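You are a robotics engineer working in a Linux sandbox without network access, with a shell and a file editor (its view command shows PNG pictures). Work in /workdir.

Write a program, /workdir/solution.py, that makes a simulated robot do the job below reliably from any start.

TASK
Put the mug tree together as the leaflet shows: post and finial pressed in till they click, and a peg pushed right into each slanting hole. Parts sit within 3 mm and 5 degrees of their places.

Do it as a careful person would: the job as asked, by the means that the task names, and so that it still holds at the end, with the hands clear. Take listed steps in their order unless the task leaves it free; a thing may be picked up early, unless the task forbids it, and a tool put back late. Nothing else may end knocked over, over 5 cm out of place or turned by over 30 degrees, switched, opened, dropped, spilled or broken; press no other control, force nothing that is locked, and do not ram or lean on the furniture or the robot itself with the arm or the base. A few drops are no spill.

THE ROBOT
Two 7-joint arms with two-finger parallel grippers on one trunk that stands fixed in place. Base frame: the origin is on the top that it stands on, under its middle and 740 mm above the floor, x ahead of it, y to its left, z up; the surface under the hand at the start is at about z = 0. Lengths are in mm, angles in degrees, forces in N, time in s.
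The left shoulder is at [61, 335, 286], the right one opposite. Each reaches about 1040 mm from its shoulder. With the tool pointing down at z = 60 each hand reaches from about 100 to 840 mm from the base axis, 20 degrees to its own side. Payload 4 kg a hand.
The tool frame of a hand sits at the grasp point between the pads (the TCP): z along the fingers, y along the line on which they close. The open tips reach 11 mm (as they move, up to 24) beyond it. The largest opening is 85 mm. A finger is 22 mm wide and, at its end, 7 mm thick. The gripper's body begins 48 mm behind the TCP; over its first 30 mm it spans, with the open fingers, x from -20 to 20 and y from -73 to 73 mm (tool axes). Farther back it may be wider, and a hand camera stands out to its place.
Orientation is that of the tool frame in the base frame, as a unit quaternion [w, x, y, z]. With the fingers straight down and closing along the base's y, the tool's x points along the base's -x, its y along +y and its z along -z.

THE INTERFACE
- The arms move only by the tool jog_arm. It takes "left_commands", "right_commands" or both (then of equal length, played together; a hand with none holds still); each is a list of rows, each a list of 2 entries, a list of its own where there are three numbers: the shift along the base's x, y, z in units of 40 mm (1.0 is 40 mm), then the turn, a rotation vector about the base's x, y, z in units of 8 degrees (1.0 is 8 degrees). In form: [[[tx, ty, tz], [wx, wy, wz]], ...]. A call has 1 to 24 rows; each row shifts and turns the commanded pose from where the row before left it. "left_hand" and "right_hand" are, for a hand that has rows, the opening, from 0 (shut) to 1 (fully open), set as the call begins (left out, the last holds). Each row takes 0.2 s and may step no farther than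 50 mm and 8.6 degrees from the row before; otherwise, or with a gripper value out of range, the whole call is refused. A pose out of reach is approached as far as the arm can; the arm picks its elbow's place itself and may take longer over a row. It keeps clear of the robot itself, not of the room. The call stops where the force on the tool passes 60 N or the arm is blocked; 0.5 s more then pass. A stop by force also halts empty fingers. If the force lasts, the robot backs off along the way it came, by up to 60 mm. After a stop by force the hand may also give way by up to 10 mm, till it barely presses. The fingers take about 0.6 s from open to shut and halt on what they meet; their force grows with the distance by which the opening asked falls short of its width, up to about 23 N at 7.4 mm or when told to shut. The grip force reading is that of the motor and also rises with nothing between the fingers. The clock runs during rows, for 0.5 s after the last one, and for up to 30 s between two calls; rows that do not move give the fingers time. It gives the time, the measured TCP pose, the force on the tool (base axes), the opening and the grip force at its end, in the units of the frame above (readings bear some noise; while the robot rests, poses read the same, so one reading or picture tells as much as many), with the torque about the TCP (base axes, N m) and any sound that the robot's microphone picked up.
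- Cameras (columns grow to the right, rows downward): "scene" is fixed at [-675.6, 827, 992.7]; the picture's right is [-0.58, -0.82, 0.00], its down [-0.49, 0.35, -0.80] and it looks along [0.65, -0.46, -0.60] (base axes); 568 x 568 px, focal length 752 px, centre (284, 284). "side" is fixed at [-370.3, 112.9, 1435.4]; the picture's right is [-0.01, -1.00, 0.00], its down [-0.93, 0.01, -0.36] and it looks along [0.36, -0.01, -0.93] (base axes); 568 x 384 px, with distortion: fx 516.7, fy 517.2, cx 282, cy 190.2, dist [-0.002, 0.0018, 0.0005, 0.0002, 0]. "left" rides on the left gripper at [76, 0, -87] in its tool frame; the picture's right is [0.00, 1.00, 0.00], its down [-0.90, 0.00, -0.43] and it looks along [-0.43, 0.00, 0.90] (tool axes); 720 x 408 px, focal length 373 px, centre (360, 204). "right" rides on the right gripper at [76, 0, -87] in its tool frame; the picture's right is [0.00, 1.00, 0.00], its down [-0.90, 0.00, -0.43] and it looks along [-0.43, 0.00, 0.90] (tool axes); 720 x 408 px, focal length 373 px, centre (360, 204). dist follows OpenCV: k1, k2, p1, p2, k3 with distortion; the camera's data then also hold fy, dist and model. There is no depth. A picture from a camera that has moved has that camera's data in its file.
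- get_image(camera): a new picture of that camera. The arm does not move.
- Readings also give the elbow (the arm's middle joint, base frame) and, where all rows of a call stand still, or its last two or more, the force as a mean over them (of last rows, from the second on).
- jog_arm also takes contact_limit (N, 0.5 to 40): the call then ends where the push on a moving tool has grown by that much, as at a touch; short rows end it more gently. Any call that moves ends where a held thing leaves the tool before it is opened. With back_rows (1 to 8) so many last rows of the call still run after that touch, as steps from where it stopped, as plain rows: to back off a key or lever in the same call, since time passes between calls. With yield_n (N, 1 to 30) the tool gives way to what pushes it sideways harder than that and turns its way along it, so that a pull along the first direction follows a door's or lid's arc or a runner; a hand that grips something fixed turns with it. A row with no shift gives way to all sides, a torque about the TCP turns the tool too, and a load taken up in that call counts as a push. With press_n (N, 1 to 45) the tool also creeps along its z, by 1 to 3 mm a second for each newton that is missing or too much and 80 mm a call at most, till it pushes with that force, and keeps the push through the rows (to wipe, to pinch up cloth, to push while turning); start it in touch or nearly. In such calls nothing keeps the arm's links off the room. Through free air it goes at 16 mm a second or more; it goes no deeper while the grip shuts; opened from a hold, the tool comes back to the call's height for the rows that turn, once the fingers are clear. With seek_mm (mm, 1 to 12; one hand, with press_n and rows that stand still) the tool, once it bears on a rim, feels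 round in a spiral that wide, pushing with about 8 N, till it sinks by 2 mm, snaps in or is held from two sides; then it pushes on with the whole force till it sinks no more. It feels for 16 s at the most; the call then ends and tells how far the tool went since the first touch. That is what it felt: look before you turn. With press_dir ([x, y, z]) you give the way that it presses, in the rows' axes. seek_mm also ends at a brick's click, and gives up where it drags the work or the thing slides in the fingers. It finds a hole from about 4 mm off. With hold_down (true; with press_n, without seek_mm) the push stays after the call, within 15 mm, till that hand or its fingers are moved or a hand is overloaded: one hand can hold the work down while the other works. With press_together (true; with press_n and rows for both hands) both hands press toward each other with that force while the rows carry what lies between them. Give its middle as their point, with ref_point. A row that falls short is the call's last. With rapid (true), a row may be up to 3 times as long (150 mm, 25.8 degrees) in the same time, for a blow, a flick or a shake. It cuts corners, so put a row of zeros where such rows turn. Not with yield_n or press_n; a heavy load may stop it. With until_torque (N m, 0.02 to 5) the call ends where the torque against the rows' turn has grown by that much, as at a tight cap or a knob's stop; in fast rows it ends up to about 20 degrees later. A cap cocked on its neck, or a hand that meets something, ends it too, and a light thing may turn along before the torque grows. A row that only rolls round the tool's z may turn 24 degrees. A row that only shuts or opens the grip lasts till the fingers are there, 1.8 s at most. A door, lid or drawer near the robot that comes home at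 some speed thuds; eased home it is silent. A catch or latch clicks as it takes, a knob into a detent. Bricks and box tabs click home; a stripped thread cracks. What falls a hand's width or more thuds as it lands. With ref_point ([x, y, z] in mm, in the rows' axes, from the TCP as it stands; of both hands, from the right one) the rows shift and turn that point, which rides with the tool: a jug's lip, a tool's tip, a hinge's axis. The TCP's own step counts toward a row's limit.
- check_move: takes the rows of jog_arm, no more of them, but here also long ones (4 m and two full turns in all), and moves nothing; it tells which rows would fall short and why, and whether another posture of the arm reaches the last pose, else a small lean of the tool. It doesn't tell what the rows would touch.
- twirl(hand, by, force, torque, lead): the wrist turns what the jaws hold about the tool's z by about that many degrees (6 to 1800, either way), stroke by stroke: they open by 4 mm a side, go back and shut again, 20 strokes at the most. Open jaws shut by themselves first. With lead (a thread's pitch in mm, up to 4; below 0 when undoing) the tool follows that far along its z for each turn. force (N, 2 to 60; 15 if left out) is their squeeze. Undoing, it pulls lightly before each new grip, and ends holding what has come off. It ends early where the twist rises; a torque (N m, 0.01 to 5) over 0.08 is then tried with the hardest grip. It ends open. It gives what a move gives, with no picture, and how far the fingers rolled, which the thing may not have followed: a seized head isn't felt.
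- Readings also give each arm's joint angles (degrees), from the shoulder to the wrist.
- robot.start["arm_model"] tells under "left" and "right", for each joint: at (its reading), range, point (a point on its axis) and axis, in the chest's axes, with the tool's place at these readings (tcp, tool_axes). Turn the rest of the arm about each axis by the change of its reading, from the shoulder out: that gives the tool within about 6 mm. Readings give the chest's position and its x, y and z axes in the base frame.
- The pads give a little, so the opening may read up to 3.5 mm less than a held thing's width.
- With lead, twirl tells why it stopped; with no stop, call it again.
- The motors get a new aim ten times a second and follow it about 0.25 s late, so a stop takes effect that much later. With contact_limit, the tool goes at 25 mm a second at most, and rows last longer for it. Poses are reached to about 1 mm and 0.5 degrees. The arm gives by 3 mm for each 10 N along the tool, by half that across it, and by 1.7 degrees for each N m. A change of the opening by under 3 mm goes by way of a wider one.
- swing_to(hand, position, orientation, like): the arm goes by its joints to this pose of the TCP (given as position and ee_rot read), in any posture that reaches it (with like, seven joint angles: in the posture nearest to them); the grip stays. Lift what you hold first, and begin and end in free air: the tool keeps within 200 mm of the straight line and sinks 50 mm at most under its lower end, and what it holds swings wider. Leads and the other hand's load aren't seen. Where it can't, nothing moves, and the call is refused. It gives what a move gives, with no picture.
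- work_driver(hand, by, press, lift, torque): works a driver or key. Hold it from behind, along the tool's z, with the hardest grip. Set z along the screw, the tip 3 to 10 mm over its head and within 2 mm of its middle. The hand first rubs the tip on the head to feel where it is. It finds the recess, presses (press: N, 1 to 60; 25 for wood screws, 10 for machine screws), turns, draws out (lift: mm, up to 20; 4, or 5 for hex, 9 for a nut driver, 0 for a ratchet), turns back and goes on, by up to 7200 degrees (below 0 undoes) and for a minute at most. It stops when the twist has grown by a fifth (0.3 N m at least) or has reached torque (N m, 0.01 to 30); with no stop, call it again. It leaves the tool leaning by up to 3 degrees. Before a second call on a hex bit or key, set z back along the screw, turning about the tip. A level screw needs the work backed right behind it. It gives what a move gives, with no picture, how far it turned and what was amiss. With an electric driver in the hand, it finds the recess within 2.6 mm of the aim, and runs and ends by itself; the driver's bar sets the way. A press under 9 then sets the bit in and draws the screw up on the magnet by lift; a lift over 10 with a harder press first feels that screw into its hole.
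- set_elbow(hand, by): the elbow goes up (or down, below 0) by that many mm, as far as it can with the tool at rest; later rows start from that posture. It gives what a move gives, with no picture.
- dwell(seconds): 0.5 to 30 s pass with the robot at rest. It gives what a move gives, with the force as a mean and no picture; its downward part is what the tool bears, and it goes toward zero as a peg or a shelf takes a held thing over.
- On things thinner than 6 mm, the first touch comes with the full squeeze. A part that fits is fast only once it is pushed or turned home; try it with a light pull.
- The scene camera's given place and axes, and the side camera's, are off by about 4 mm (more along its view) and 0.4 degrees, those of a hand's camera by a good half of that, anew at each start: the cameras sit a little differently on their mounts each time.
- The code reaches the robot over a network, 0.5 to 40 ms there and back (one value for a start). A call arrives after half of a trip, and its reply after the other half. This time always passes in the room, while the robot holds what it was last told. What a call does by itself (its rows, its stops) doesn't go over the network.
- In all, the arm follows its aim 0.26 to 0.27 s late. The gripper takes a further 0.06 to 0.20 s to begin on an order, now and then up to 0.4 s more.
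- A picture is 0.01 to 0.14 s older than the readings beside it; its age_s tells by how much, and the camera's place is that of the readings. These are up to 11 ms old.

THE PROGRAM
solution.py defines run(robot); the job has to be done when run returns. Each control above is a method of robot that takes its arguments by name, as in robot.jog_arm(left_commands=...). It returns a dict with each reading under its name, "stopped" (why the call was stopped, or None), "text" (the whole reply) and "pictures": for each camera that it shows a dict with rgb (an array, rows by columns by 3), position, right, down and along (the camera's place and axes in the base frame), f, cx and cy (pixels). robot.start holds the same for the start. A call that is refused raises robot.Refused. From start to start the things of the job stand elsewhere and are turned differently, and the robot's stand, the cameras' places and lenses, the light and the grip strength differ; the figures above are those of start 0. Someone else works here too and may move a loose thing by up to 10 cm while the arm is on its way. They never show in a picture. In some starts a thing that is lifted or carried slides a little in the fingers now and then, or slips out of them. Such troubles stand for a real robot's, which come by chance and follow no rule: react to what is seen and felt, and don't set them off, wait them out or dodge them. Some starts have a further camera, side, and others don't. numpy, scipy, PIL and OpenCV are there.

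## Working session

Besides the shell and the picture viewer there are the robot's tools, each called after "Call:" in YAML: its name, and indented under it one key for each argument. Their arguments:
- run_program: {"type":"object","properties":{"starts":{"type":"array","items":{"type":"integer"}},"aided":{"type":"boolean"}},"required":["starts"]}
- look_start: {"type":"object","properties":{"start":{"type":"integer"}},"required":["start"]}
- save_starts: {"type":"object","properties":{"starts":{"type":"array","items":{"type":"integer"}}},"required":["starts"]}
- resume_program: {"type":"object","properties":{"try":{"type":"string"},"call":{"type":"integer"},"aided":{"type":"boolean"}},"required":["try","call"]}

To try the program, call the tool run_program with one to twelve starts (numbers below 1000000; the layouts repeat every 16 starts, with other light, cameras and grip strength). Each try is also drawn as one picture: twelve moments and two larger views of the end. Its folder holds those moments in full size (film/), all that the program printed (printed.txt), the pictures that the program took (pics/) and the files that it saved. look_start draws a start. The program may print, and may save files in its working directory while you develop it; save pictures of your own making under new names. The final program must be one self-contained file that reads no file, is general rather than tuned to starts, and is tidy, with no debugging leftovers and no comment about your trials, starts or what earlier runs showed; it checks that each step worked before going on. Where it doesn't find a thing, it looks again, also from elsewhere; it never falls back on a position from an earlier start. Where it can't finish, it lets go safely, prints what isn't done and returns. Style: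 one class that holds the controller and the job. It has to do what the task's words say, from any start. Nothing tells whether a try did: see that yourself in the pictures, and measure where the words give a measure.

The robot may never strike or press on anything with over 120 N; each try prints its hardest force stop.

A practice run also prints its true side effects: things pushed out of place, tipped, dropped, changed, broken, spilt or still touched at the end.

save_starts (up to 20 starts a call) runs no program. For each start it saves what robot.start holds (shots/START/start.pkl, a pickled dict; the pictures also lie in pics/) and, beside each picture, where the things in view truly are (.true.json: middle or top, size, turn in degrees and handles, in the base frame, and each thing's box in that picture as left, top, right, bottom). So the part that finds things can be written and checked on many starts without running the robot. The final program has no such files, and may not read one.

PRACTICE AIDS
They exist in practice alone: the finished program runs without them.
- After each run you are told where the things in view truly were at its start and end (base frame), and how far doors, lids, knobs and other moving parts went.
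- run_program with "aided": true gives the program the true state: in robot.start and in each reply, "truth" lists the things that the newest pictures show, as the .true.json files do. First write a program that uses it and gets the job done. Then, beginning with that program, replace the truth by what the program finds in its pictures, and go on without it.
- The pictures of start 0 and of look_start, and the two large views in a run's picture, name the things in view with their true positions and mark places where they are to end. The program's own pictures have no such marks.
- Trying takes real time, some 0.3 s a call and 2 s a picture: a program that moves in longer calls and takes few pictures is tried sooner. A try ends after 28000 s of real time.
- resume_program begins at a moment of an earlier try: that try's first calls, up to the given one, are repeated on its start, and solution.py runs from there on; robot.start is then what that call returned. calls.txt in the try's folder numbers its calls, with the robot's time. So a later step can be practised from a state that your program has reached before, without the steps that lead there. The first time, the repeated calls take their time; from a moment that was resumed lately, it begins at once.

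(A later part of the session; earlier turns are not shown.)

```bash
cd /workdir && ls runs | tail -12; sed -n 60,480p runs/038_start89/log.txt | cut -c1-220 | grep -v "^ *fit" | head -330
```

```text
037_start69
037_start72
037_start74
037_start76
038_start82
038_start83
038_start85
038_start89
038_start91
038_start93
038_start95
038_start99
> offer right post call 52 t=131.4
  best right put in the post [2.06  inf  inf] 1 12
    53 swing r t=139.9 [212.1, -19.0, 238.1] F [1.0, -0.4, -0.7] o 38.2 q [52, 27, -43, 100, -145, -85, -20]  
    54 swing r t=145.3 [246.2, 260.3, 260.3] F [-0.4, -0.1, -0.7] o 38.2 q [38, 28, -34, 111, -116, 8, -24]  
    55 swing r t=150.7 [102.3, 84.6, 495.7] F [-0.2, -0.5, -1.2] o 38.2 q [22, 29, -24, 122, -89, 100, -25]  
    56 swing r t=152.7 [135.7, 25.3, 187.9] F [-0.4, -0.7, -1.3] o 38.2 q [27, 45, 1, 131, -71, 77, -3]  
  best left watch from the side [2.15 2.52 2.68] 106 948
    59 swing l t=157.7 [200.5, 108.2, 169.4] F [-1.0, -0.2, 0.1] o 85.0 q [15, 19, -1, 132, -41, 58, -30]  
  tip [-2.9   0.8  29.64] lean [-0.4  -0.13] tree tilt [0.01 0.03]
    62 jog_a r contact_limit=6.00 t=162.8 [140.3, 23.5, 163.4] F [-0.3, 0.9, -0.3] o 38.2 q [26, 50, 1, 130, -71, 76, 0]  
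  tip [ 0.85 -1.29  5.45] lean [-0.06  0.19] tree tilt [0.01 0.02]
    66 jog_a r t=167.4 [139.4, 24.3, 163.9] F [-0.2, -0.6, -0.7] o 38.2 q [27, 50, 1, 130, -71, 76, 0]  
> press right post call 66 t=167.4
    67 jog_a r contact_limit=12.00 t=170.0 [139.7, 23.8, 142.9] F [-0.5, 0.5, 0.5] o 38.2 q [26, 54, 1, 129, -72, 75, 3]  ['heard: snap', "stopped in row 8 (right hand): the force on the tool changed by as much as was as
    68 jog_a r t=170.8 [139.4, 24.2, 142.9] F [1.7, -1.1, -0.7] o 38.2 q [26, 54, 1, 129, -72, 75, 3]  
    69 jog_a r right_hand=0.55 t=171.7 [139.4, 24.2, 142.9] F [-0.1, -0.1, -0.1] o 46.7 q [26, 54, 1, 129, -72, 75, 3]  
    70 jog_a r t=173.3 [177.2, -13.6, 157.4] F [0.3, -0.4, 0.6] o 46.7 q [20, 51, 4, 126, -63, 79, -1]  
  best left stand aside [0.97 1.04 1.04] 48 96
    71 swing l t=175.1 [241.6, 149.0, 238.8] F [-0.3, -0.1, 0.0] o 85.0 q [10, 13, 3, 121, -32, 76, -35]  
    72 swing l t=177.5 [319.9, 395.6, 430.2] F [-0.2, -0.9, 0.0] o 85.0 q [-12, -6, 2, 90, 0, 96, -31]  
  best right stand aside [1.01 1.07 1.07] 48 96
    73 swing r t=179.1 [177.0, -13.7, 247.5] F [-0.9, 0.4, -0.1] o 46.7 q [20, 36, 4, 126, -60, 86, -14]  
    74 swing r t=182.9 [320.3, -324.8, 430.7] F [0.1, 0.4, 0.0] o 46.7 q [2, -7, 1, 90, 0, 97, -1]  
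    75 jog_a r right_hand=1.00 t=184.1 [320.1, -324.5, 430.3] F [-0.4, -0.6, 0.0] o 85.4 q [2, -7, 1, 90, 0, 97, -1]  
> inspect call 75 t=184.1
  best left watch from the side [1.07 1.13 1.14] 382 1308
    76 swing l t=188.1 [234.4, 139.4, 263.0] F [0.2, 0.7, 0.3] o 85.0 q [2, 19, -1, 119, -36, 85, -30]  
  best left stand aside [0.89 0.95 0.95] 48 96
    79 swing l t=192.1 [320.3, 395.4, 430.3] F [1.0, -0.1, 0.4] o 85.0 q [-13, -6, 1, 90, 0, 96, -31]  
  best right watch from the side [1.03 1.09 1.35] 309 1308
    80 swing r t=196.8 [247.1, -82.0, 230.2] F [0.1, -0.9, -1.1] o 85.4 q [7, 34, 0, 117, -46, 84, -23]  
  best right stand aside [0.95 0.95 1.01] 48 96
    83 swing r t=201.3 [320.0, -324.9, 430.6] F [0.0, -0.4, 0.6] o 85.4 q [3, -7, 2, 90, 0, 97, -1]  
< carry_out cpu 29.5
> carry_out lower peg 1 call 83 t=201.3
> turn_tree call 83 t=201.3
  effort [inf]
  effort [ inf  inf  inf  inf  inf  inf  inf 2.47 2.46 2.63  inf  inf]
    84 jog_a r right_hand=0.52 t=207.1 [320.0, -324.7, 430.1] F [0.1, 0.7, 0.5] o 44.2 q [3, -7, 2, 90, 0, 97, -1]  
  best right turn the tree [0.74 0.75 0.78] 12 12
    85 swing r t=211.3 [129.1, 35.2, 298.9] F [0.2, -0.4, 0.1] o 44.2 q [77, 10, -2, 97, 0, 73, 10]  
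    88 jog_a r right_hand=0.52 t=213.4 [128.1, 35.1, 298.7] F [0.2, 1.1, -0.2] o 44.2 q [77, 10, -3, 97, 0, 73, 10]  
    89 jog_a r contact_limit=8.00 t=216.2 [126.7, 34.9, 244.4] F [0.1, 0.3, -0.4] o 44.2 q [77, 13, -3, 104, 1, 63, 10]  
    90 jog_a r right_hand=0.00 t=217.8 [126.8, 34.7, 244.1] F [0.5, 0.4, 0.4] o 29.0 q [77, 13, -3, 104, 1, 63, 10]  
    91 jog_a r t=220.6 [128.0, 34.8, 246.3] F [0.4, -0.1, -3.0] o 29.0 q [68, 13, -14, 104, 4, 63, 67]  
    92 jog_a r t=221.8 [127.9, 35.3, 244.0] F [0.7, 0.4, 2.3] o 29.0 q [68, 13, -14, 104, 4, 63, 67]  
    93 jog_a r right_hand=0.52 t=222.7 [128.0, 35.0, 242.7] F [0.1, 0.2, -0.4] o 44.6 q [68, 13, -14, 104, 4, 63, 67]  
    94 jog_a r t=224.3 [127.8, 35.9, 297.5] F [0.6, 1.5, -0.6] o 44.6 q [67, 11, -15, 97, 3, 73, 68]  
> inspect call 94 t=224.3
  best left watch from the side [1.06 1.14 1.15] 293 1320
    95 swing l t=227.8 [232.5, 141.4, 262.7] F [0.2, 1.2, -0.4] o 85.0 q [1, 19, -2, 119, -36, 85, -30]  
  best left stand aside [0.89 0.95 0.95] 48 96
    98 swing l t=231.7 [319.4, 397.0, 430.1] F [-0.3, 0.5, 0.2] o 85.0 q [-14, -6, 1, 90, 0, 96, -30]  
  best right watch from the side [1.19 1.23 1.5 ] 318 1320
    99 swing r t=234.3 [128.1, -28.0, 361.2] F [0.1, -0.5, 0.9] o 44.6 q [63, 0, -14, 97, 0, 83, 73]  
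    100 swing r t=239.9 [245.5, -80.6, 230.3] F [0.9, 0.6, -0.2] o 44.6 q [8, 33, 1, 117, -46, 84, -23]  
  best right stand aside [0.95 0.95 1.01] 48 96
    103 swing r t=244.3 [320.1, -323.1, 430.4] F [-0.8, 0.7, -0.4] o 44.6 q [4, -7, 3, 90, 0, 97, -2]  
> fetch lower peg 1 call 103 t=244.3
    104 jog_a r right_hand=0.42 t=247.9 [320.1, -322.8, 430.2] F [1.0, 0.7, 1.1] o 35.6 q [4, -7, 3, 90, 0, 97, -2]  
  best right take the lower peg 1 [3.44 3.45 3.45] 18 18
    105 swing r t=251.7 [138.4, 150.9, 201.6] F [1.4, 0.4, 0.5] o 35.6 q [64, 34, 1, 87, -31, 70, -61]  
    106 swing r t=253.3 [94.7, 160.2, 124.3] F [-0.8, 0.1, -0.8] o 35.6 q [67, 40, -2, 94, -35, 57, -58]  
    109 jog_a r right_hand=0.42 t=255.3 [96.5, 160.3, 124.3] F [0.7, -0.6, 0.7] o 35.6 q [66, 40, -2, 94, -35, 57, -58]  
    110 jog_a r contact_limit=8.00 t=258.1 [67.6, 166.3, 75.7] F [0.6, -0.4, -0.2] o 35.6 q [69, 44, -4, 97, -38, 49, -56]  
    111 jog_a r right_hand=0.00 t=259.0 [67.8, 166.2, 76.0] F [0.0, -0.9, 0.8] o 14.9 q [69, 44, -4, 97, -38, 49, -56]  
    112 jog_a r t=260.6 [69.5, 167.0, 101.4] F [0.4, -1.3, -0.4] o 14.9 q [69, 42, -3, 96, -36, 52, -58]  
    113 jog_a r t=261.9 [68.4, 166.7, 147.7] F [0.4, -0.6, 0.0] o 14.9 q [70, 37, -2, 94, -35, 58, -62]  
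> offer right lower peg 1 call 115 t=263.0
  best right put in the lower peg 1 [ 2. inf inf] 1 12
    116 swing r t=267.3 [115.9, 156.6, 231.4] F [0.1, -0.1, -0.2] o 14.9 q [66, 18, -8, 107, -26, 39, -56]  
    117 swing r t=269.6 [173.9, 289.3, 328.9] F [1.1, 0.4, 0.4] o 14.9 q [66, 18, -9, 103, -47, 14, -72]  
    118 swing r t=272.8 [281.6, 324.2, 419.4] F [0.5, -0.2, -0.5] o 14.9 q [67, 18, -10, 100, -66, -12, -90]  
    119 swing r t=274.8 [382.0, 266.8, 452.6] F [0.6, 0.5, 0.2] o 14.9 q [69, 19, -10, 95, -88, -36, -106]  
    120 swing r t=276.8 [416.5, 153.4, 425.4] F [0.2, 0.2, 0.6] o 14.9 q [70, 19, -9, 91, -110, -61, -122]  
    121 swing r t=281.6 [87.6, 133.2, 158.6] F [-0.2, 0.8, -0.2] o 14.9 q [88, 52, -32, 74, -136, -97, -48]  
  best left watch from the side [1.57 2.2  2.74] 19 372
    124 swing l t=285.2 [173.8, 152.0, 248.0] F [-1.1, 0.3, 0.2] o 85.0 q [20, 23, 2, 116, -26, 89, -20]  
    125 swing l t=286.5 [174.2, 87.6, 184.4] F [-1.0, -0.5, -0.2] o 85.0 q [26, 33, -1, 115, -32, 78, -22]  
  tip [-0.2   0.41 29.65] lean [ 0.8  -0.53] tree tilt [0.03 0.  ]
    128 jog_a r contact_limit=6.00 t=289.5 [95.4, 115.5, 144.3] F [0.8, -0.7, 0.3] o 14.9 q [86, 52, -32, 78, -136, -94, -50]  
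  tip [0.47 0.2  6.06] lean [-0.3  -0.47] tree tilt [ 0.08 -0.07]
    132 jog_a r t=293.5 [95.4, 115.6, 144.4] F [-0.4, 0.4, -1.4] o 14.9 q [86, 52, -32, 78, -137, -94, -49]  
> slide right lower peg 1 call 132 t=293.5
    133 jog_a r t=295.0 [99.3, 104.9, 136.7] F [0.6, -0.6, 0.2] o 14.9 q [85, 51, -32, 81, -136, -92, -50]  
  tip [ 0.29  1.57 -7.3 ] lean [-0.3 -1.8] tree tilt [ 0.3  -0.04]
    136 jog_a r t=296.5 [101.6, 99.1, 127.6] F [0.3, 1.3, 0.2] o 14.9 q [85, 54, -32, 79, -138, -94, -50]  
    137 jog_a r right_hand=0.42 t=297.6 [101.5, 99.0, 127.5] F [-0.3, -0.3, 0.4] o 35.9 q [86, 54, -32, 79, -138, -94, -50]  
    138 jog_a r t=299.2 [75.0, 121.1, 169.2] F [-0.6, 0.0, -0.2] o 35.9 q [89, 53, -32, 70, -139, -102, -47]  
  judge lower peg 1 OK  [0.2 0.1 0. ] sag 3.61 aside +1.56 TRUE tilt 59 roll -3.8 tree [(-0.4)]
  best left stand aside [0.97 1.01 1.03] 48 96
    142 swing l t=302.2 [174.4, 152.3, 248.5] F [0.4, -0.3, 0.0] o 85.0 q [19, 23, 2, 116, -26, 89, -20]  
    143 swing l t=304.6 [319.9, 394.1, 430.4] F [-0.7, 0.0, -0.4] o 85.0 q [-13, -6, 1, 90, 0, 97, -31]  
  best right stand aside [1.5  1.56 1.56] 48 96
    144 swing r t=307.2 [93.6, 136.3, 256.3] F [0.0, 0.4, -0.7] o 35.9 q [92, 46, -30, 69, -132, -107, -47]  
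    145 swing r t=309.8 [308.9, 144.7, 395.5] F [0.2, -0.6, 0.0] o 35.9 q [68, 18, -25, 91, -120, -72, -47]  
    146 swing r t=314.8 [461.2, 178.5, 610.3] F [0.1, 0.8, 1.0] o 35.9 q [38, 5, -9, 91, -60, 12, -47]  
    147 swing r t=319.8 [319.9, -326.2, 429.7] F [-0.1, 0.2, -0.2] o 35.9 q [4, -7, 3, 91, 0, 96, -46]  
    148 jog_a r right_hand=1.00 t=321.1 [320.0, -326.0, 429.6] F [0.1, -0.6, -0.9] o 84.9 q [4, -7, 3, 91, 0, 96, -46]  
< carry_out cpu 17.5
> carry_out lower peg 2 call 148 t=321.1
> turn_tree call 148 t=321.1
  effort [3.18]
  effort [3.18 1.56  inf  inf  inf  inf 2.21  inf 1.91  inf 1.87  inf]
    149 jog_a r right_hand=0.52 t=325.2 [320.0, -326.0, 429.6] F [-0.3, 0.6, 0.1] o 43.9 q [4, -7, 3, 91, 0, 96, -46]  
  best right turn the tree [0.73 0.76 0.77] 12 12
    150 swing r t=329.4 [127.4, 34.3, 299.0] F [-0.2, 0.0, 0.9] o 43.9 q [75, 10, -5, 97, 1, 73, -51]  
    153 jog_a r right_hand=0.52 t=331.4 [126.4, 34.0, 299.4] F [-0.8, -1.1, 0.8] o 43.9 q [75, 10, -5, 97, 1, 73, -51]  
    154 jog_a r contact_limit=8.00 t=334.2 [126.2, 34.4, 243.4] F [0.0, 0.3, 0.0] o 43.9 q [78, 13, -2, 105, 1, 63, -50]  
    155 jog_a r right_hand=0.00 t=335.7 [125.7, 34.4, 243.9] F [-0.5, -0.7, -0.1] o 28.7 q [78, 12, -2, 105, 1, 63, -50]  
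    156 jog_a r t=337.1 [126.4, 34.7, 247.2] F [0.7, 0.1, -2.6] o 28.7 q [79, 12, 0, 104, 0, 64, -65]  
    157 jog_a r t=338.2 [126.4, 35.1, 244.1] F [-0.4, -1.2, 3.1] o 28.7 q [79, 13, 0, 104, 0, 63, -65]  
    158 jog_a r right_hand=0.52 t=339.4 [126.4, 35.7, 242.9] F [1.1, -0.1, 0.1] o 43.6 q [79, 13, 0, 105, 0, 63, -64]  
    159 jog_a r t=340.9 [127.2, 34.7, 298.1] F [0.1, -0.1, 0.6] o 43.6 q [78, 10, -1, 98, 0, 73, -64]  
> inspect call 159 t=340.9
  best left watch from the side [1.06 1.14 1.15] 291 1272
    160 swing l t=344.6 [231.6, 137.6, 263.6] F [-1.0, 0.0, -0.9] o 85.0 q [2, 19, -2, 119, -36, 84, -31]  
  best left watch from the side [1.61 1.74 1.84] 291 1272
    163 swing l t=355.5 [232.3, 201.9, 327.5] F [0.6, 0.6, -0.2] o 85.0 q [-6, 12, 2, 113, -29, 100, -30]  
    164 swing l t=358.5 [81.1, 463.7, 273.4] F [0.2, 0.3, 0.5] o 85.0 q [-58, 16, 36, 115, -5, 96, 7]  
    165 swing l t=361.6 [-83.2, 244.3, 318.3] F [-0.5, -0.7, -0.3] o 85.0 q [-111, 19, 69, 118, 20, 92, 44]  
  best left stand aside [1.09 1.11 1.15] 48 96
    168 swing l t=371.3 [320.0, 393.8, 429.8] F [0.2, -0.5, 0.5] o 85.0 q [-10, -6, 4, 90, 0, 96, 58]  
  best right watch from the side [3.11 3.11 3.25] 322 1272
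    169 swing r t=373.7 [127.1, -29.4, 361.9] F [0.1, -0.2, 0.0] o 43.6 q [76, -1, -1, 97, 0, 83, -62]  
    170 swing r t=377.5 [244.4, -83.9, 229.8] F [-0.3, 0.3, -0.6] o 43.6 q [8, 33, 1, 117, -46, 85, -23]  
  best right watch from the side [3.85 4.02 4.02] 322 1272
    173 swing r t=384.3 [96.6, -161.7, 236.2] F [0.2, 0.2, 0.5] o 43.6 q [6, 24, -60, 118, -2, 79, 31]  
    174 swing r t=387.7 [65.0, -28.8, 318.0] F [0.4, 0.3, 0.1] o 43.6 q [6, 18, -123, 118, 44, 75, 81]  
  best right stand aside [1.09 1.13 1.14] 48 96
    177 swing r t=392.6 [264.5, -152.4, 324.0] F [-0.5, 0.2, -0.4] o 43.6 q [4, 5, -61, 104, 22, 86, 86]  
    178 swing r t=396.0 [319.7, -326.4, 430.0] F [-1.2, 0.9, 0.2] o 43.6 q [1, -7, 0, 91, 0, 96, 90]  
  judge lower peg 1 BAD [0.5 0.  0.3] sag 4.90 aside -2.07 TRUE tilt 60 roll -14.4 tree [(0.2)]
> fetch lower peg 2 call 178 t=396.0
    179 jog_a r right_hand=0.42 t=400.3 [319.9, -326.3, 429.9] F [0.8, -0.7, 0.6] o 35.7 q [1, -7, 0, 91, 0, 96, 89]  
  best right take the lower peg 2 [3.   3.32 3.41] 15 15
    180 swing r t=404.5 [312.3, -48.0, 313.3] F [-0.2, -0.6, 0.0] o 35.7 q [29, 16, -2, 92, -22, 84, 21]  
    181 swing r t=408.7 [103.8, 148.2, 178.8] F [0.4, -0.7, -0.3] o 35.7 q [58, 40, -1, 93, -45, 71, -47]  
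    182 swing r t=410.1 [104.0, 211.8, 115.9] F [-0.9, -0.5, 1.4] o 35.7 q [61, 51, -2, 82, -46, 68, -48]  
    185 jog_a r right_hand=0.42 t=412.1 [106.2, 212.5, 114.6] F [-0.2, -0.1, -0.1] o 35.7 q [61, 52, -2, 81, -45, 70, -50]  
    186 jog_a r contact_limit=8.00 t=414.9 [67.1, 219.3, 75.6] F [0.2, 0.2, 1.2] o 35.7 q [64, 55, -4, 84, -48, 63, -48]  
    187 jog_a r right_hand=0.00 t=416.1 [67.2, 219.3, 75.8] F [0.1, 1.5, -0.3] o 14.8 q [64, 55, -4, 84, -48, 63, -48]  
    188 jog_a r t=417.6 [66.6, 219.7, 100.9] F [0.5, 0.3, -0.4] o 14.8 q [64, 52, -3, 84, -47, 64, -50]  
    189 jog_a r t=419.0 [67.5, 218.8, 147.4] F [0.2, 0.4, -0.3] o 14.8 q [65, 48, -2, 83, -46, 69, -54]  
> offer right lower peg 2 call 191 t=420.0
  best right put in the lower peg 2 [1.24 1.34 1.7 ] 3 12
    192 swing r t=422.4 [101.5, 211.1, 230.2] F [1.3, -0.5, -0.4] o 14.8 q [62, 42, -1, 76, -43, 80, -60]  
    193 swing r t=426.1 [191.9, 61.5, 237.5] F [1.3, 0.8, -0.4] o 14.8 q [48, 28, 2, 97, -36, 77, -3]  
    194 swing r t=429.7 [189.9, -95.2, 233.0] F [0.5, 0.3, 0.0] o 14.8 q [30, 13, 2, 118, -29, 73, 54]  
    195 swing r t=431.4 [142.9, -72.9, 159.5] F [0.8, -0.6, 0.2] o 14.8 q [34, 20, -3, 129, -37, 55, 58]  
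  best left watch from the side [2.63 3.21 3.22] 29 432
    198 swing l t=436.0 [220.9, 99.1, 195.1] F [0.2, 0.0, 0.3] o 85.0 q [3, 30, -2, 128, -47, 72, 82]  
  tip [ 2.3  -3.01 33.51] lean [-2.97  1.85] tree tilt [-0.07  0.03]
    201 jog_a r contact_limit=6.00 t=439.1 [138.4, -48.6, 146.9] F [0.7, -0.1, 0.9] o 14.8 q [39, 24, -4, 125, -36, 54, 52]  
  tip [1.59 1.24 6.18] lean [-0.01  0.08] tree tilt [-0.12  0.05]
    205 jog_a r t=441.5 [139.4, -48.2, 147.0] F [0.1, 0.0, -0.2] o 14.8 q [39, 24, -4, 125, -36, 54, 52]  
> slide right lower peg 2 call 205 t=441.5
    206 jog_a r t=442.9 [137.6, -37.3, 138.2] F [-0.2, -0.1, 0.1] o 14.8 q [40, 26, -5, 125, -37, 53, 52]  
  tip [ 0.68 -0.57 -6.89] lean [ 0.3  -0.63] tree tilt [-0.41  0.09]
    209 jog_a r t=444.4 [135.8, -31.1, 128.5] F [-0.7, -1.7, 1.2] o 14.8 q [37, 28, -7, 127, -42, 50, 59]  
    210 jog_a r right_hand=0.42 t=445.3 [135.9, -31.1, 128.4] F [0.0, 0.1, 0.1] o 36.1 q [37, 28, -7, 127, -42, 50, 59]  
    211 jog_a r t=446.9 [167.1, -46.1, 169.8] F [0.3, 0.2, 0.0] o 36.1 q [35, 23, -3, 122, -36, 60, 56]  
  judge lower peg 2 OK  [0.5 0.2 0.6] sag 3.33 aside +0.30 TRUE tilt 59 roll +5.7 tree [(0.4)]
  best left stand aside [0.99 0.99 1.05] 48 96
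    215 swing l t=451.8 [319.8, 397.8, 430.4] F [-0.6, 0.5, 0.1] o 85.0 q [-14, -6, 1, 90, 0, 96, 60]  
  best right stand aside [0.99 1.01 1.05] 48 96
    216 swing r t=454.5 [319.9, -322.9, 429.8] F [-0.2, 0.1, -0.4] o 36.1 q [3, -7, 1, 91, 0, 96, 44]  
    217 jog_a r right_hand=1.00 t=455.9 [320.1, -322.7, 429.7] F [0.0, -1.3, 0.0] o 84.9 q [3, -7, 1, 91, 0, 97, 44]  
< carry_out cpu 23.6
> carry_out lower peg 1 call 217 t=455.9
> fetch lower peg 1 call 217 t=455.9
    218 jog_a r right_hand=0.42 t=457.3 [320.1, -322.7, 429.7] F [0.0, -1.4, 0.9] o 36.4 q [3, -7, 1, 91, 0, 97, 44]  
  best right take the lower peg 1 [1.66] 1 1
    219 swing r t=462.6 [342.8, -73.9, 333.2] F [-0.4, -1.2, -0.1] o 36.4 q [38, 19, 0, 80, -5, 94, -45]  
    220 swing r t=467.8 [129.9, 122.9, 174.9] F [0.6, -1.2, 0.6] o 36.4 q [75, 45, 1, 70, -10, 90, -134]  
  best left watch from the side [3.15 3.7  3.79] 5 384
    223 swing l t=472.8 [350.5, 287.5, 363.2] F [0.5, -1.1, 0.1] o 85.0 q [-22, 11, -27, 88, -4, 98, 2]  
    224 swing l t=476.4 [326.9, 194.7, 353.5] F [-0.1, 0.3, 0.0] o 85.0 q [-29, 27, -52, 86, -10, 100, -54]  
    225 swing l t=478.0 [276.6, 166.9, 283.7] F [-0.2, 0.2, 0.5] o 85.0 q [-28, 26, -52, 103, -12, 84, -52]  
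    228 jog_a r right_hand=0.42 t=480.2 [131.0, 125.2, 176.1] F [0.1, -0.4, -0.3] o 36.4 q [74, 46, 1, 69, -11, 91, -134]  
    229 jog_a r contact_limit=8.00 t=483.0 [114.2, 106.4, 128.0] F [0.7, 0.3, 0.1] o 36.4 q [75, 46, 0, 78, -12, 81, -133]  
    230 jog_a r right_hand=0.00 t=484.1 [114.2, 106.4, 128.0] F [-0.7, -0.5, -0.2] o 14.3 q [75, 46, 0, 78, -12, 81, -133]  
> slide right lower peg 1 call 230 t=484.1
    231 jog_a r t=485.5 [116.3, 105.5, 128.8] F [0.9, 1.4, 1.7] o 14.3 q [71, 49, -2, 74, -13, 86, -126]  ['right hand out of reach, approached as far as the arm can: row 4 (row 4: the arm would meet the other arm; short
FAILED slide the right hand falls short
> draw_out right lower peg 1 call 231 t=485.5
    232 jog_a r t=489.3 [112.0, 144.7, 154.8] F [0.1, 0.1, -0.1] o 14.3 q [73, 52, -2, 63, -14, 94, -130]  
< carry_out cpu 0.9
  best left stand aside [0.94 0.94 1.01] 22 96
    233 swing l t=493.0 [319.4, 487.2, 430.3] F [0.3, -0.2, 0.3] o 85.0 q [-28, -1, 4, 85, 0, 96, -13]  
    234 swing l t=494.6 [319.9, 396.5, 429.8] F [0.2, -0.1, -0.4] o 85.0 q [-15, -6, 0, 90, 0, 96, -30]  
  best right stand aside [0.99 1.03 1.1 ] 48 96
    235 swing r t=497.6 [265.1, 183.9, 197.0] F [-0.2, -0.7, 0.8] o 14.3 q [62, 46, -1, 60, -9, 85, -141]  
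    236 swing r t=501.1 [319.6, -323.5, 430.6] F [0.1, 0.3, 0.0] o 14.3 q [1, -7, 0, 90, 0, 97, -136]  
> survey call 236 t=501.1
  best left look over the table [-0.73 -0.73 -0.67] 148 250
    237 swing l t=504.3 [327.5, 183.3, 384.5] F [0.7, 0.4, -0.7] o 85.0 q [17, -1, -18, 94, 7, 88, -56] dq [-18.24   0.55 -17.95  -0.58  -0.25   0.07   0.41] 
    238 swing l t=508.0 [157.0, 6.3, 340.3] F [-0.4, 0.4, 0.0] o 85.0 q [78, 4, -8, 98, 14, 79, -83] dq [-7.47  0.39 -8.01 -0.36  0.4   0.35 -0.77] 
  best left look over the table [-0.67 -0.64 -0.59] 174 250
    241 swing l t=512.5 [314.6, 160.6, 403.2] F [-0.5, 1.0, -0.4] o 85.0 q [34, -9, 0, 98, 1, 80, -51]  
  best left look over the table [-0.19 -0.16 -0.16] 151 250
    244 swing l t=516.7 [161.1, 308.3, 395.4] F [-0.8, 0.1, -0.5] o 85.0 q [17, -43, 17, 116, -6, 91, -13]  
  best left look over the table [-0.21  0.01  0.09] 180 250
    247 swing l t=520.5 [333.4, 313.2, 390.0] F [-0.3, 0.5, -0.2] o 85.0 q [50, -20, 49, 104, -5, 80, -10]  
  best left stand aside [0.93 0.98 0.99] 48 96
    250 swing l t=523.5 [320.1, 396.5, 430.0] F [-1.6, 0.6, 0.7] o 85.0 q [58, -15, 53, 91, 12, 98, -4]  
> inspect call 250 t=523.5
  best left watch from the side [1.25 1.32 1.34] 386 1308
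    251 swing l t=529.0 [229.6, 142.3, 262.6] F [0.5, 1.2, -1.4] o 85.0 q [2, 19, 0, 120, -36, 85, -30]  
  best left watch from the side [1.58 1.69 1.83] 386 1308
    254 swing l t=534.8 [86.5, 176.1, 245.6] F [-0.3, 0.2, -0.1] o 85.0 q [13, -3, -59, 123, -3, 76, 12]  
    255 swing l t=538.0 [-2.8, 111.5, 263.2] F [0.3, 0.9, 0.3] o 85.0 q [29, -25, -112, 127, 28, 66, 54]  
  best left stand aside [1.11 1.16 1.18] 48 96
    258 swing l t=542.1 [-86.5, 160.3, 460.2] F [0.0, -1.0, 0.8] o 85.0 q [49, -28, -89, 91, 23, 104, 78]  
    259 swing l t=546.8 [319.5, 398.5, 430.0] F [0.7, 0.0, 0.6] o 85.0 q [-13, -6, 2, 90, 0, 96, 60]  
  best left watch from the side [3.11 3.14 3.32] 386 1308
    260 swing l t=552.4 [208.3, 181.3, 230.5] F [0.7, 0.2, 0.6] o 85.0 q [-18, 28, 1, 132, -38, 80, -13]  
  best left watch from the side [3.58 3.7  3.85] 386 1308
    263 swing l t=561.5 [319.5, 398.6, 430.4] F [-0.1, 0.8, 0.0] o 85.0 q [-15, -6, 0, 90, 0, 96, 60]  
    264 swing l t=566.5 [20.6, 142.4, 263.5] F [-0.1, 0.8, -1.1] o 85.0 q [63, -20, -93, 138, 34, 64, 51]  
  best left stand aside [1.16 1.2  1.22] 48 96
    267 swing l t=572.7 [319.9, 397.5, 430.1] F [0.1, -0.7, 0.1] o 85.0 q [-11, -6, 3, 90, 0, 96, 59]  
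  judge lower peg 2 OK  [ 0.2 -0.2  0.6] sag 3.23 aside +0.73 TRUE tilt 59 roll +5.7 tree [(0.1)]
  cand peg [(1.16, [121.0, 223.0, 1.0], 1.0), (1.06, [123.0, 169.0, 0.0], 1.0), (0.96, [9.0, 218.0, 1.0], 1.0), (0.92, [13.0, 164.0, 1.0], 1.0)]
  cand finial []
  best left look over the table [-0.1   0.03  0.13] 155 250
    268 swing l t=582.4 [206.7, 141.8, 393.7] F [-0.2, -0.7, 0.5] o 85.0 q [27, -7, -3, 100, -16, 95, 143]  
  best left look over the table [-0.09 -0.02 -0.01] 180 250
    271 swing l t=588.1 [255.4, 111.4, 390.1] F [-0.5, -0.9, -0.5] o 85.0 q [29, 0, -11, 92, -8, 93, 76] dq [-8.94  0.11 -8.82 -0.07 -0.1  -0.16  0.21] 
    272 swing l t=592.2 [297.4, 59.1, 386.3] F [0.0, 0.1, -0.2] o 85.0 q [44, 8, -6, 83, 1, 91, 7]  
    273 swing l t=596.4 [323.0, -11.4, 383.8] F [-0.3, -0.2, -0.5] o 85.0 q [58, 15, -1, 75, 10, 89, -60]  
  best left look over the table [0.24 0.29 0.3 ] 152 250
    276 swing l t=600.5 [87.2, -76.7, 394.8] F [-0.2, -0.3, -0.7] o 85.0 q [100, 15, -2, 77, 22, 94, -68]  
  best left look over the table [0.04 0.14 0.2 ] 169 250
    279 swing l t=603.8 [249.7, -63.9, 408.3] F [0.6, 0.4, 0.0] o 85.0 q [79, 17, 1, 71, 20, 95, -75]  
  best left stand aside [0.95 1.01 1.01] 48 96
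    282 swing l t=610.0 [319.9, 398.0, 429.8] F [-0.2, 0.0, 0.2] o 85.0 q [-12, -6, 2, 90, 0, 96, -75]  
  cand finial [(1.2, [-2.0, -150.0, 5.0], 1.0), (1.2, [-2.0, -151.0, 1.0], 1.0), (0.86, [24.0, -141.0, 31.0], -0.1), (0.86, [25.0, -141.0, 31.0], -0.0), (0.82, [-31.0, -163.0, 14.0], 0.1), (0.76, [-25.0, -159.0, 25.0], 0
< survey cpu 23.3
> carry_out lower peg 1 call 282 t=610.0
> turn_tree call 282 t=610.0
  effort [inf]
  effort [ inf  inf 2.36  inf  inf 2.44  inf  inf  inf 2.1  2.16 1.83]
    283 jog_a l left_hand=0.52 t=619.1 [320.0, 397.9, 429.7] F [-0.1, 0.3, -1.1] o 44.2 q [-12, -6, 2, 90, 0, 96, -75]  
  best left turn the tree [0.76 0.8  0.8 ] 12 12
    284 swing l t=623.8 [125.8, 37.7, 298.9] F [1.0, 0.4, 0.2] o 44.2 q [55, 1, -22, 108, 0, 72, -77] dq [-22.47   0.59 -22.53  -0.55   0.11  -0.14  -0.15] 
    287 jog_a l left_hand=0.52 t=625.9 [126.2, 37.8, 299.0] F [0.3, 0.9, -0.1] o 44.2 q [55, 1, -22, 108, 0, 72, -77]  
    288 jog_a l contact_limit=8.00 t=628.7 [125.7, 38.6, 243.3] F [0.4, 0.3, -0.6] o 44.2 q [55, 4, -23, 115, 2, 61, -79]  
    289 jog_a l left_hand=0.00 t=629.8 [125.6, 38.1, 243.7] F [-1.3, -1.0, 2.6] o 28.8 q [55, 4, -23, 115, 2, 61, -79]  
    290 jog_a l t=633.6 [127.0, 37.7, 247.2] F [-0.2, 0.1, -2.2] o 28.8 q [49, 4, -30, 114, 3, 62, 10]  
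    291 jog_a l t=634.8 [127.0, 37.1, 244.1] F [1.1, -0.5, 2.5] o 28.8 q [49, 5, -30, 115, 3, 61, 10]  
    292 jog_a l left_hand=0.52 t=635.7 [126.2, 38.0, 243.0] F [0.1, 0.8, 0.2] o 45.1 q [49, 5, -30, 115, 3, 61, 10]  
    293 jog_a l t=637.3 [127.1, 38.6, 297.9] F [-0.1, 0.7, -0.2] o 45.1 q [48, 1, -29, 108, 1, 72, 13]  
> inspect call 293 t=637.3
  best left watch from the side [1.17 1.22 1.27] 391 1308
    294 swing l t=642.0 [231.9, 140.4, 353.7] F [-0.2, 0.3, 0.0] o 45.1 q [4, 10, 2, 110, -36, 99, -40]  
    295 swing l t=643.5 [231.8, 139.9, 263.3] F [-0.2, 0.1, -0.4] o 44.0 q [3, 19, 0, 119, -36, 85, -30]  
  best left watch from the side [1.53 1.65 1.84] 391 1308
    298 swing l t=649.6 [87.5, 175.3, 245.4] F [-0.9, -0.4, 0.2] o 44.0 q [24, -2, -49, 123, -3, 76, 11] dq [ 8.63  0.16  7.75  0.14  0.25 -0.21 -0.55] 
    299 swing l t=653.1 [-0.8, 109.6, 263.8] F [-0.2, -1.0, 0.0] o 44.0 q [29, -25, -112, 127, 29, 66, 54]  
  best left stand aside [1.11 1.16 1.18] 48 96
    302 swing l t=657.3 [-85.2, 158.1, 460.9] F [-0.6, 1.1, 0.4] o 44.0 q [50, -29, -87, 92, 23, 103, 80]  
    303 swing l t=661.9 [320.2, 395.7, 429.9] F [0.6, 0.2, -0.2] o 44.0 q [-13, -6, 1, 90, 0, 96, 59]  
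  best left watch from the side [3.08 3.13 3.32] 391 1308
    304 swing l t=667.6 [210.5, 179.1, 230.4] F [-0.6, 0.0, 0.7] o 44.0 q [-17, 28, 0, 132, -38, 80, -13]  
  best left watch from the side [3.53 3.66 3.85] 391 1308
    307 swing l t=675.4 [319.6, 395.6, 430.1] F [-0.3, 0.2, 0.6] o 44.9 q [-18, -6, -3, 90, 0, 96, 60]  
    308 swing l t=679.0 [204.5, 197.5, 312.0] F [1.1, 0.1, -0.5] o 44.8 q [13, 6, -64, 112, 22, 93, 49]  
    309 swing l t=682.7 [41.4, 120.7, 294.2] F [-0.9, -0.1, 0.5] o 45.0 q [38, 20, -131, 133, 44, 91, 39]  
  best left stand aside [1.14 1.19 1.21] 48 96
    312 swing l t=688.1 [211.4, 185.1, 342.5] F [-0.2, -0.7, -0.6] o 44.3 q [-35, 18, -122, 111, 28, 95, 40]  
    313 swing l t=692.1 [320.0, 395.6, 430.1] F [-0.9, 0.6, 0.8] o 44.3 q [-109, 15, -115, 88, 14, 98, 41]  
  judge lower peg 2 BAD [0.1 0.  0.8] sag 4.39 aside +1.53 TRUE tilt 59 roll +11.9 tree [(0.3)]
> offer right lower peg 1 call 313 t=692.1
  best right put in the lower peg 1 [1.19 2.02 2.06] 3 12
    314 swing r t=698.0 [232.6, 50.2, 159.6] F [0.6, 0.3, -0.2] o 14.3 q [40, 26, 0, 118, -51, 48, -143]  
  best left watch from the side [3.23 3.37 3.47] 34 480
    317 swing l t=703.9 [213.6, 182.3, 342.7] F [0.6, -0.2, -0.4] o 44.3 q [-33, 19, -122, 111, 30, 96, 38]  
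    318 swing l t=707.9 [40.9, 121.0, 294.3] F [0.3, 0.0, -0.5] o 44.8 q [40, 20, -130, 133, 44, 91, 38]  
    319 swing l t=712.8 [31.7, 111.0, 163.9] F [-0.6, 0.0, -0.2] o 44.4 q [5, -51, -144, 133, 34, 55, 120]  
  tip [-0.64 -0.67 30.72] lean [0.46 0.8 ] tree tilt [ 0.01 -0.01]
    322 jog_a r contact_limit=6.00 t=715.9 [211.3, 47.4, 146.2] F [0.1, 0.2, -0.1] o 14.3 q [40, 26, -2, 121, -53, 45, -140]  
  tip [ 1.27 -0.27  5.96] lean [ 0.2  -0.18] tree tilt [-0.03 -0.04]
    326 jog_a r t=718.3 [211.5, 47.5, 146.5] F [-0.2, 0.4, -0.2] o 14.3 q [40, 26, -2, 121, -53, 45, -140]  
> slide right lower peg 1 call 326 t=718.3
    327 jog_a r t=719.6 [200.3, 45.9, 136.5] F [0.4, 0.8, -0.2] o 14.3 q [40, 27, -3, 123, -56, 43, -138]  
  tip [-0.44 -0.19 -8.43] lean [-0.28 -0.36] tree tilt [-0.24  0.19]
    330 jog_a r t=721.2 [196.6, 44.6, 128.5] F [0.5, 1.6, 1.8] o 14.3 q [39, 30, -3, 122, -57, 45, -137]  
    331 jog_a r right_hand=0.42 t=722.2 [195.9, 43.7, 128.4] F [-0.3, -0.3, 0.5] o 35.9 q [39, 30, -3, 123, -57, 45, -137]  
    332 jog_a r t=723.7 [217.8, 19.9, 172.6] F [-0.4, 0.9, 0.4] o 35.9 q [36, 24, 0, 120, -49, 53, -143]  
  judge lower peg 1 OK  [0.1 0.2 0.2] sag 3.37 aside +0.30 TRUE tilt 58 roll -0.6 tree [(-0.5)]
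  best right stand aside [1.   1.07 1.13] 48 96
    336 swing r t=728.9 [320.0, -325.1, 431.0] F [-0.9, -0.3, 0.4] o 35.9 q [2, -7, 1, 90, 0, 97, -136]  
  best left stand aside [1.21 1.23 1.27] 48 96
    337 swing l t=734.2 [41.5, 121.2, 294.2] F [0.5, 0.0, -0.7] o 44.5 q [39, 20, -130, 133, 44, 91, 39]  
    338 swing l t=737.9 [203.8, 197.6, 312.3] F [0.7, -0.3, 1.5] o 44.5 q [13, 7, -65, 111, 22, 94, 71]  
    339 swing l t=741.5 [320.0, 395.3, 430.2] F [0.5, 1.0, -0.1] o 44.9 q [-18, -6, -3, 89, 0, 97, 105]  
    340 jog_a l left_hand=1.00 t=742.7 [320.0, 395.1, 430.0] F [-0.4, -0.1, -0.6] o 84.7 q [-18, -6, -3, 89, 0, 97, 105]  
    341 jog_a r right_hand=1.00 t=744.1 [320.2, -324.8, 430.0] F [0.2, 0.2, -0.4] o 85.1 q [2, -7, 0, 90, 0, 97, -136]  
< carry_out cpu 16.0
> carry_out lower peg 2 call 341 t=744.1
> fetch lower peg 2 call 341 t=744.1
FAILED fetch no part for the lower peg 2 was within sight and reach
< carry_out cpu 0.0
> survey call 341 t=744.1
  best left look over the table [-0.71 -0.64 -0.6 ] 149 250
```

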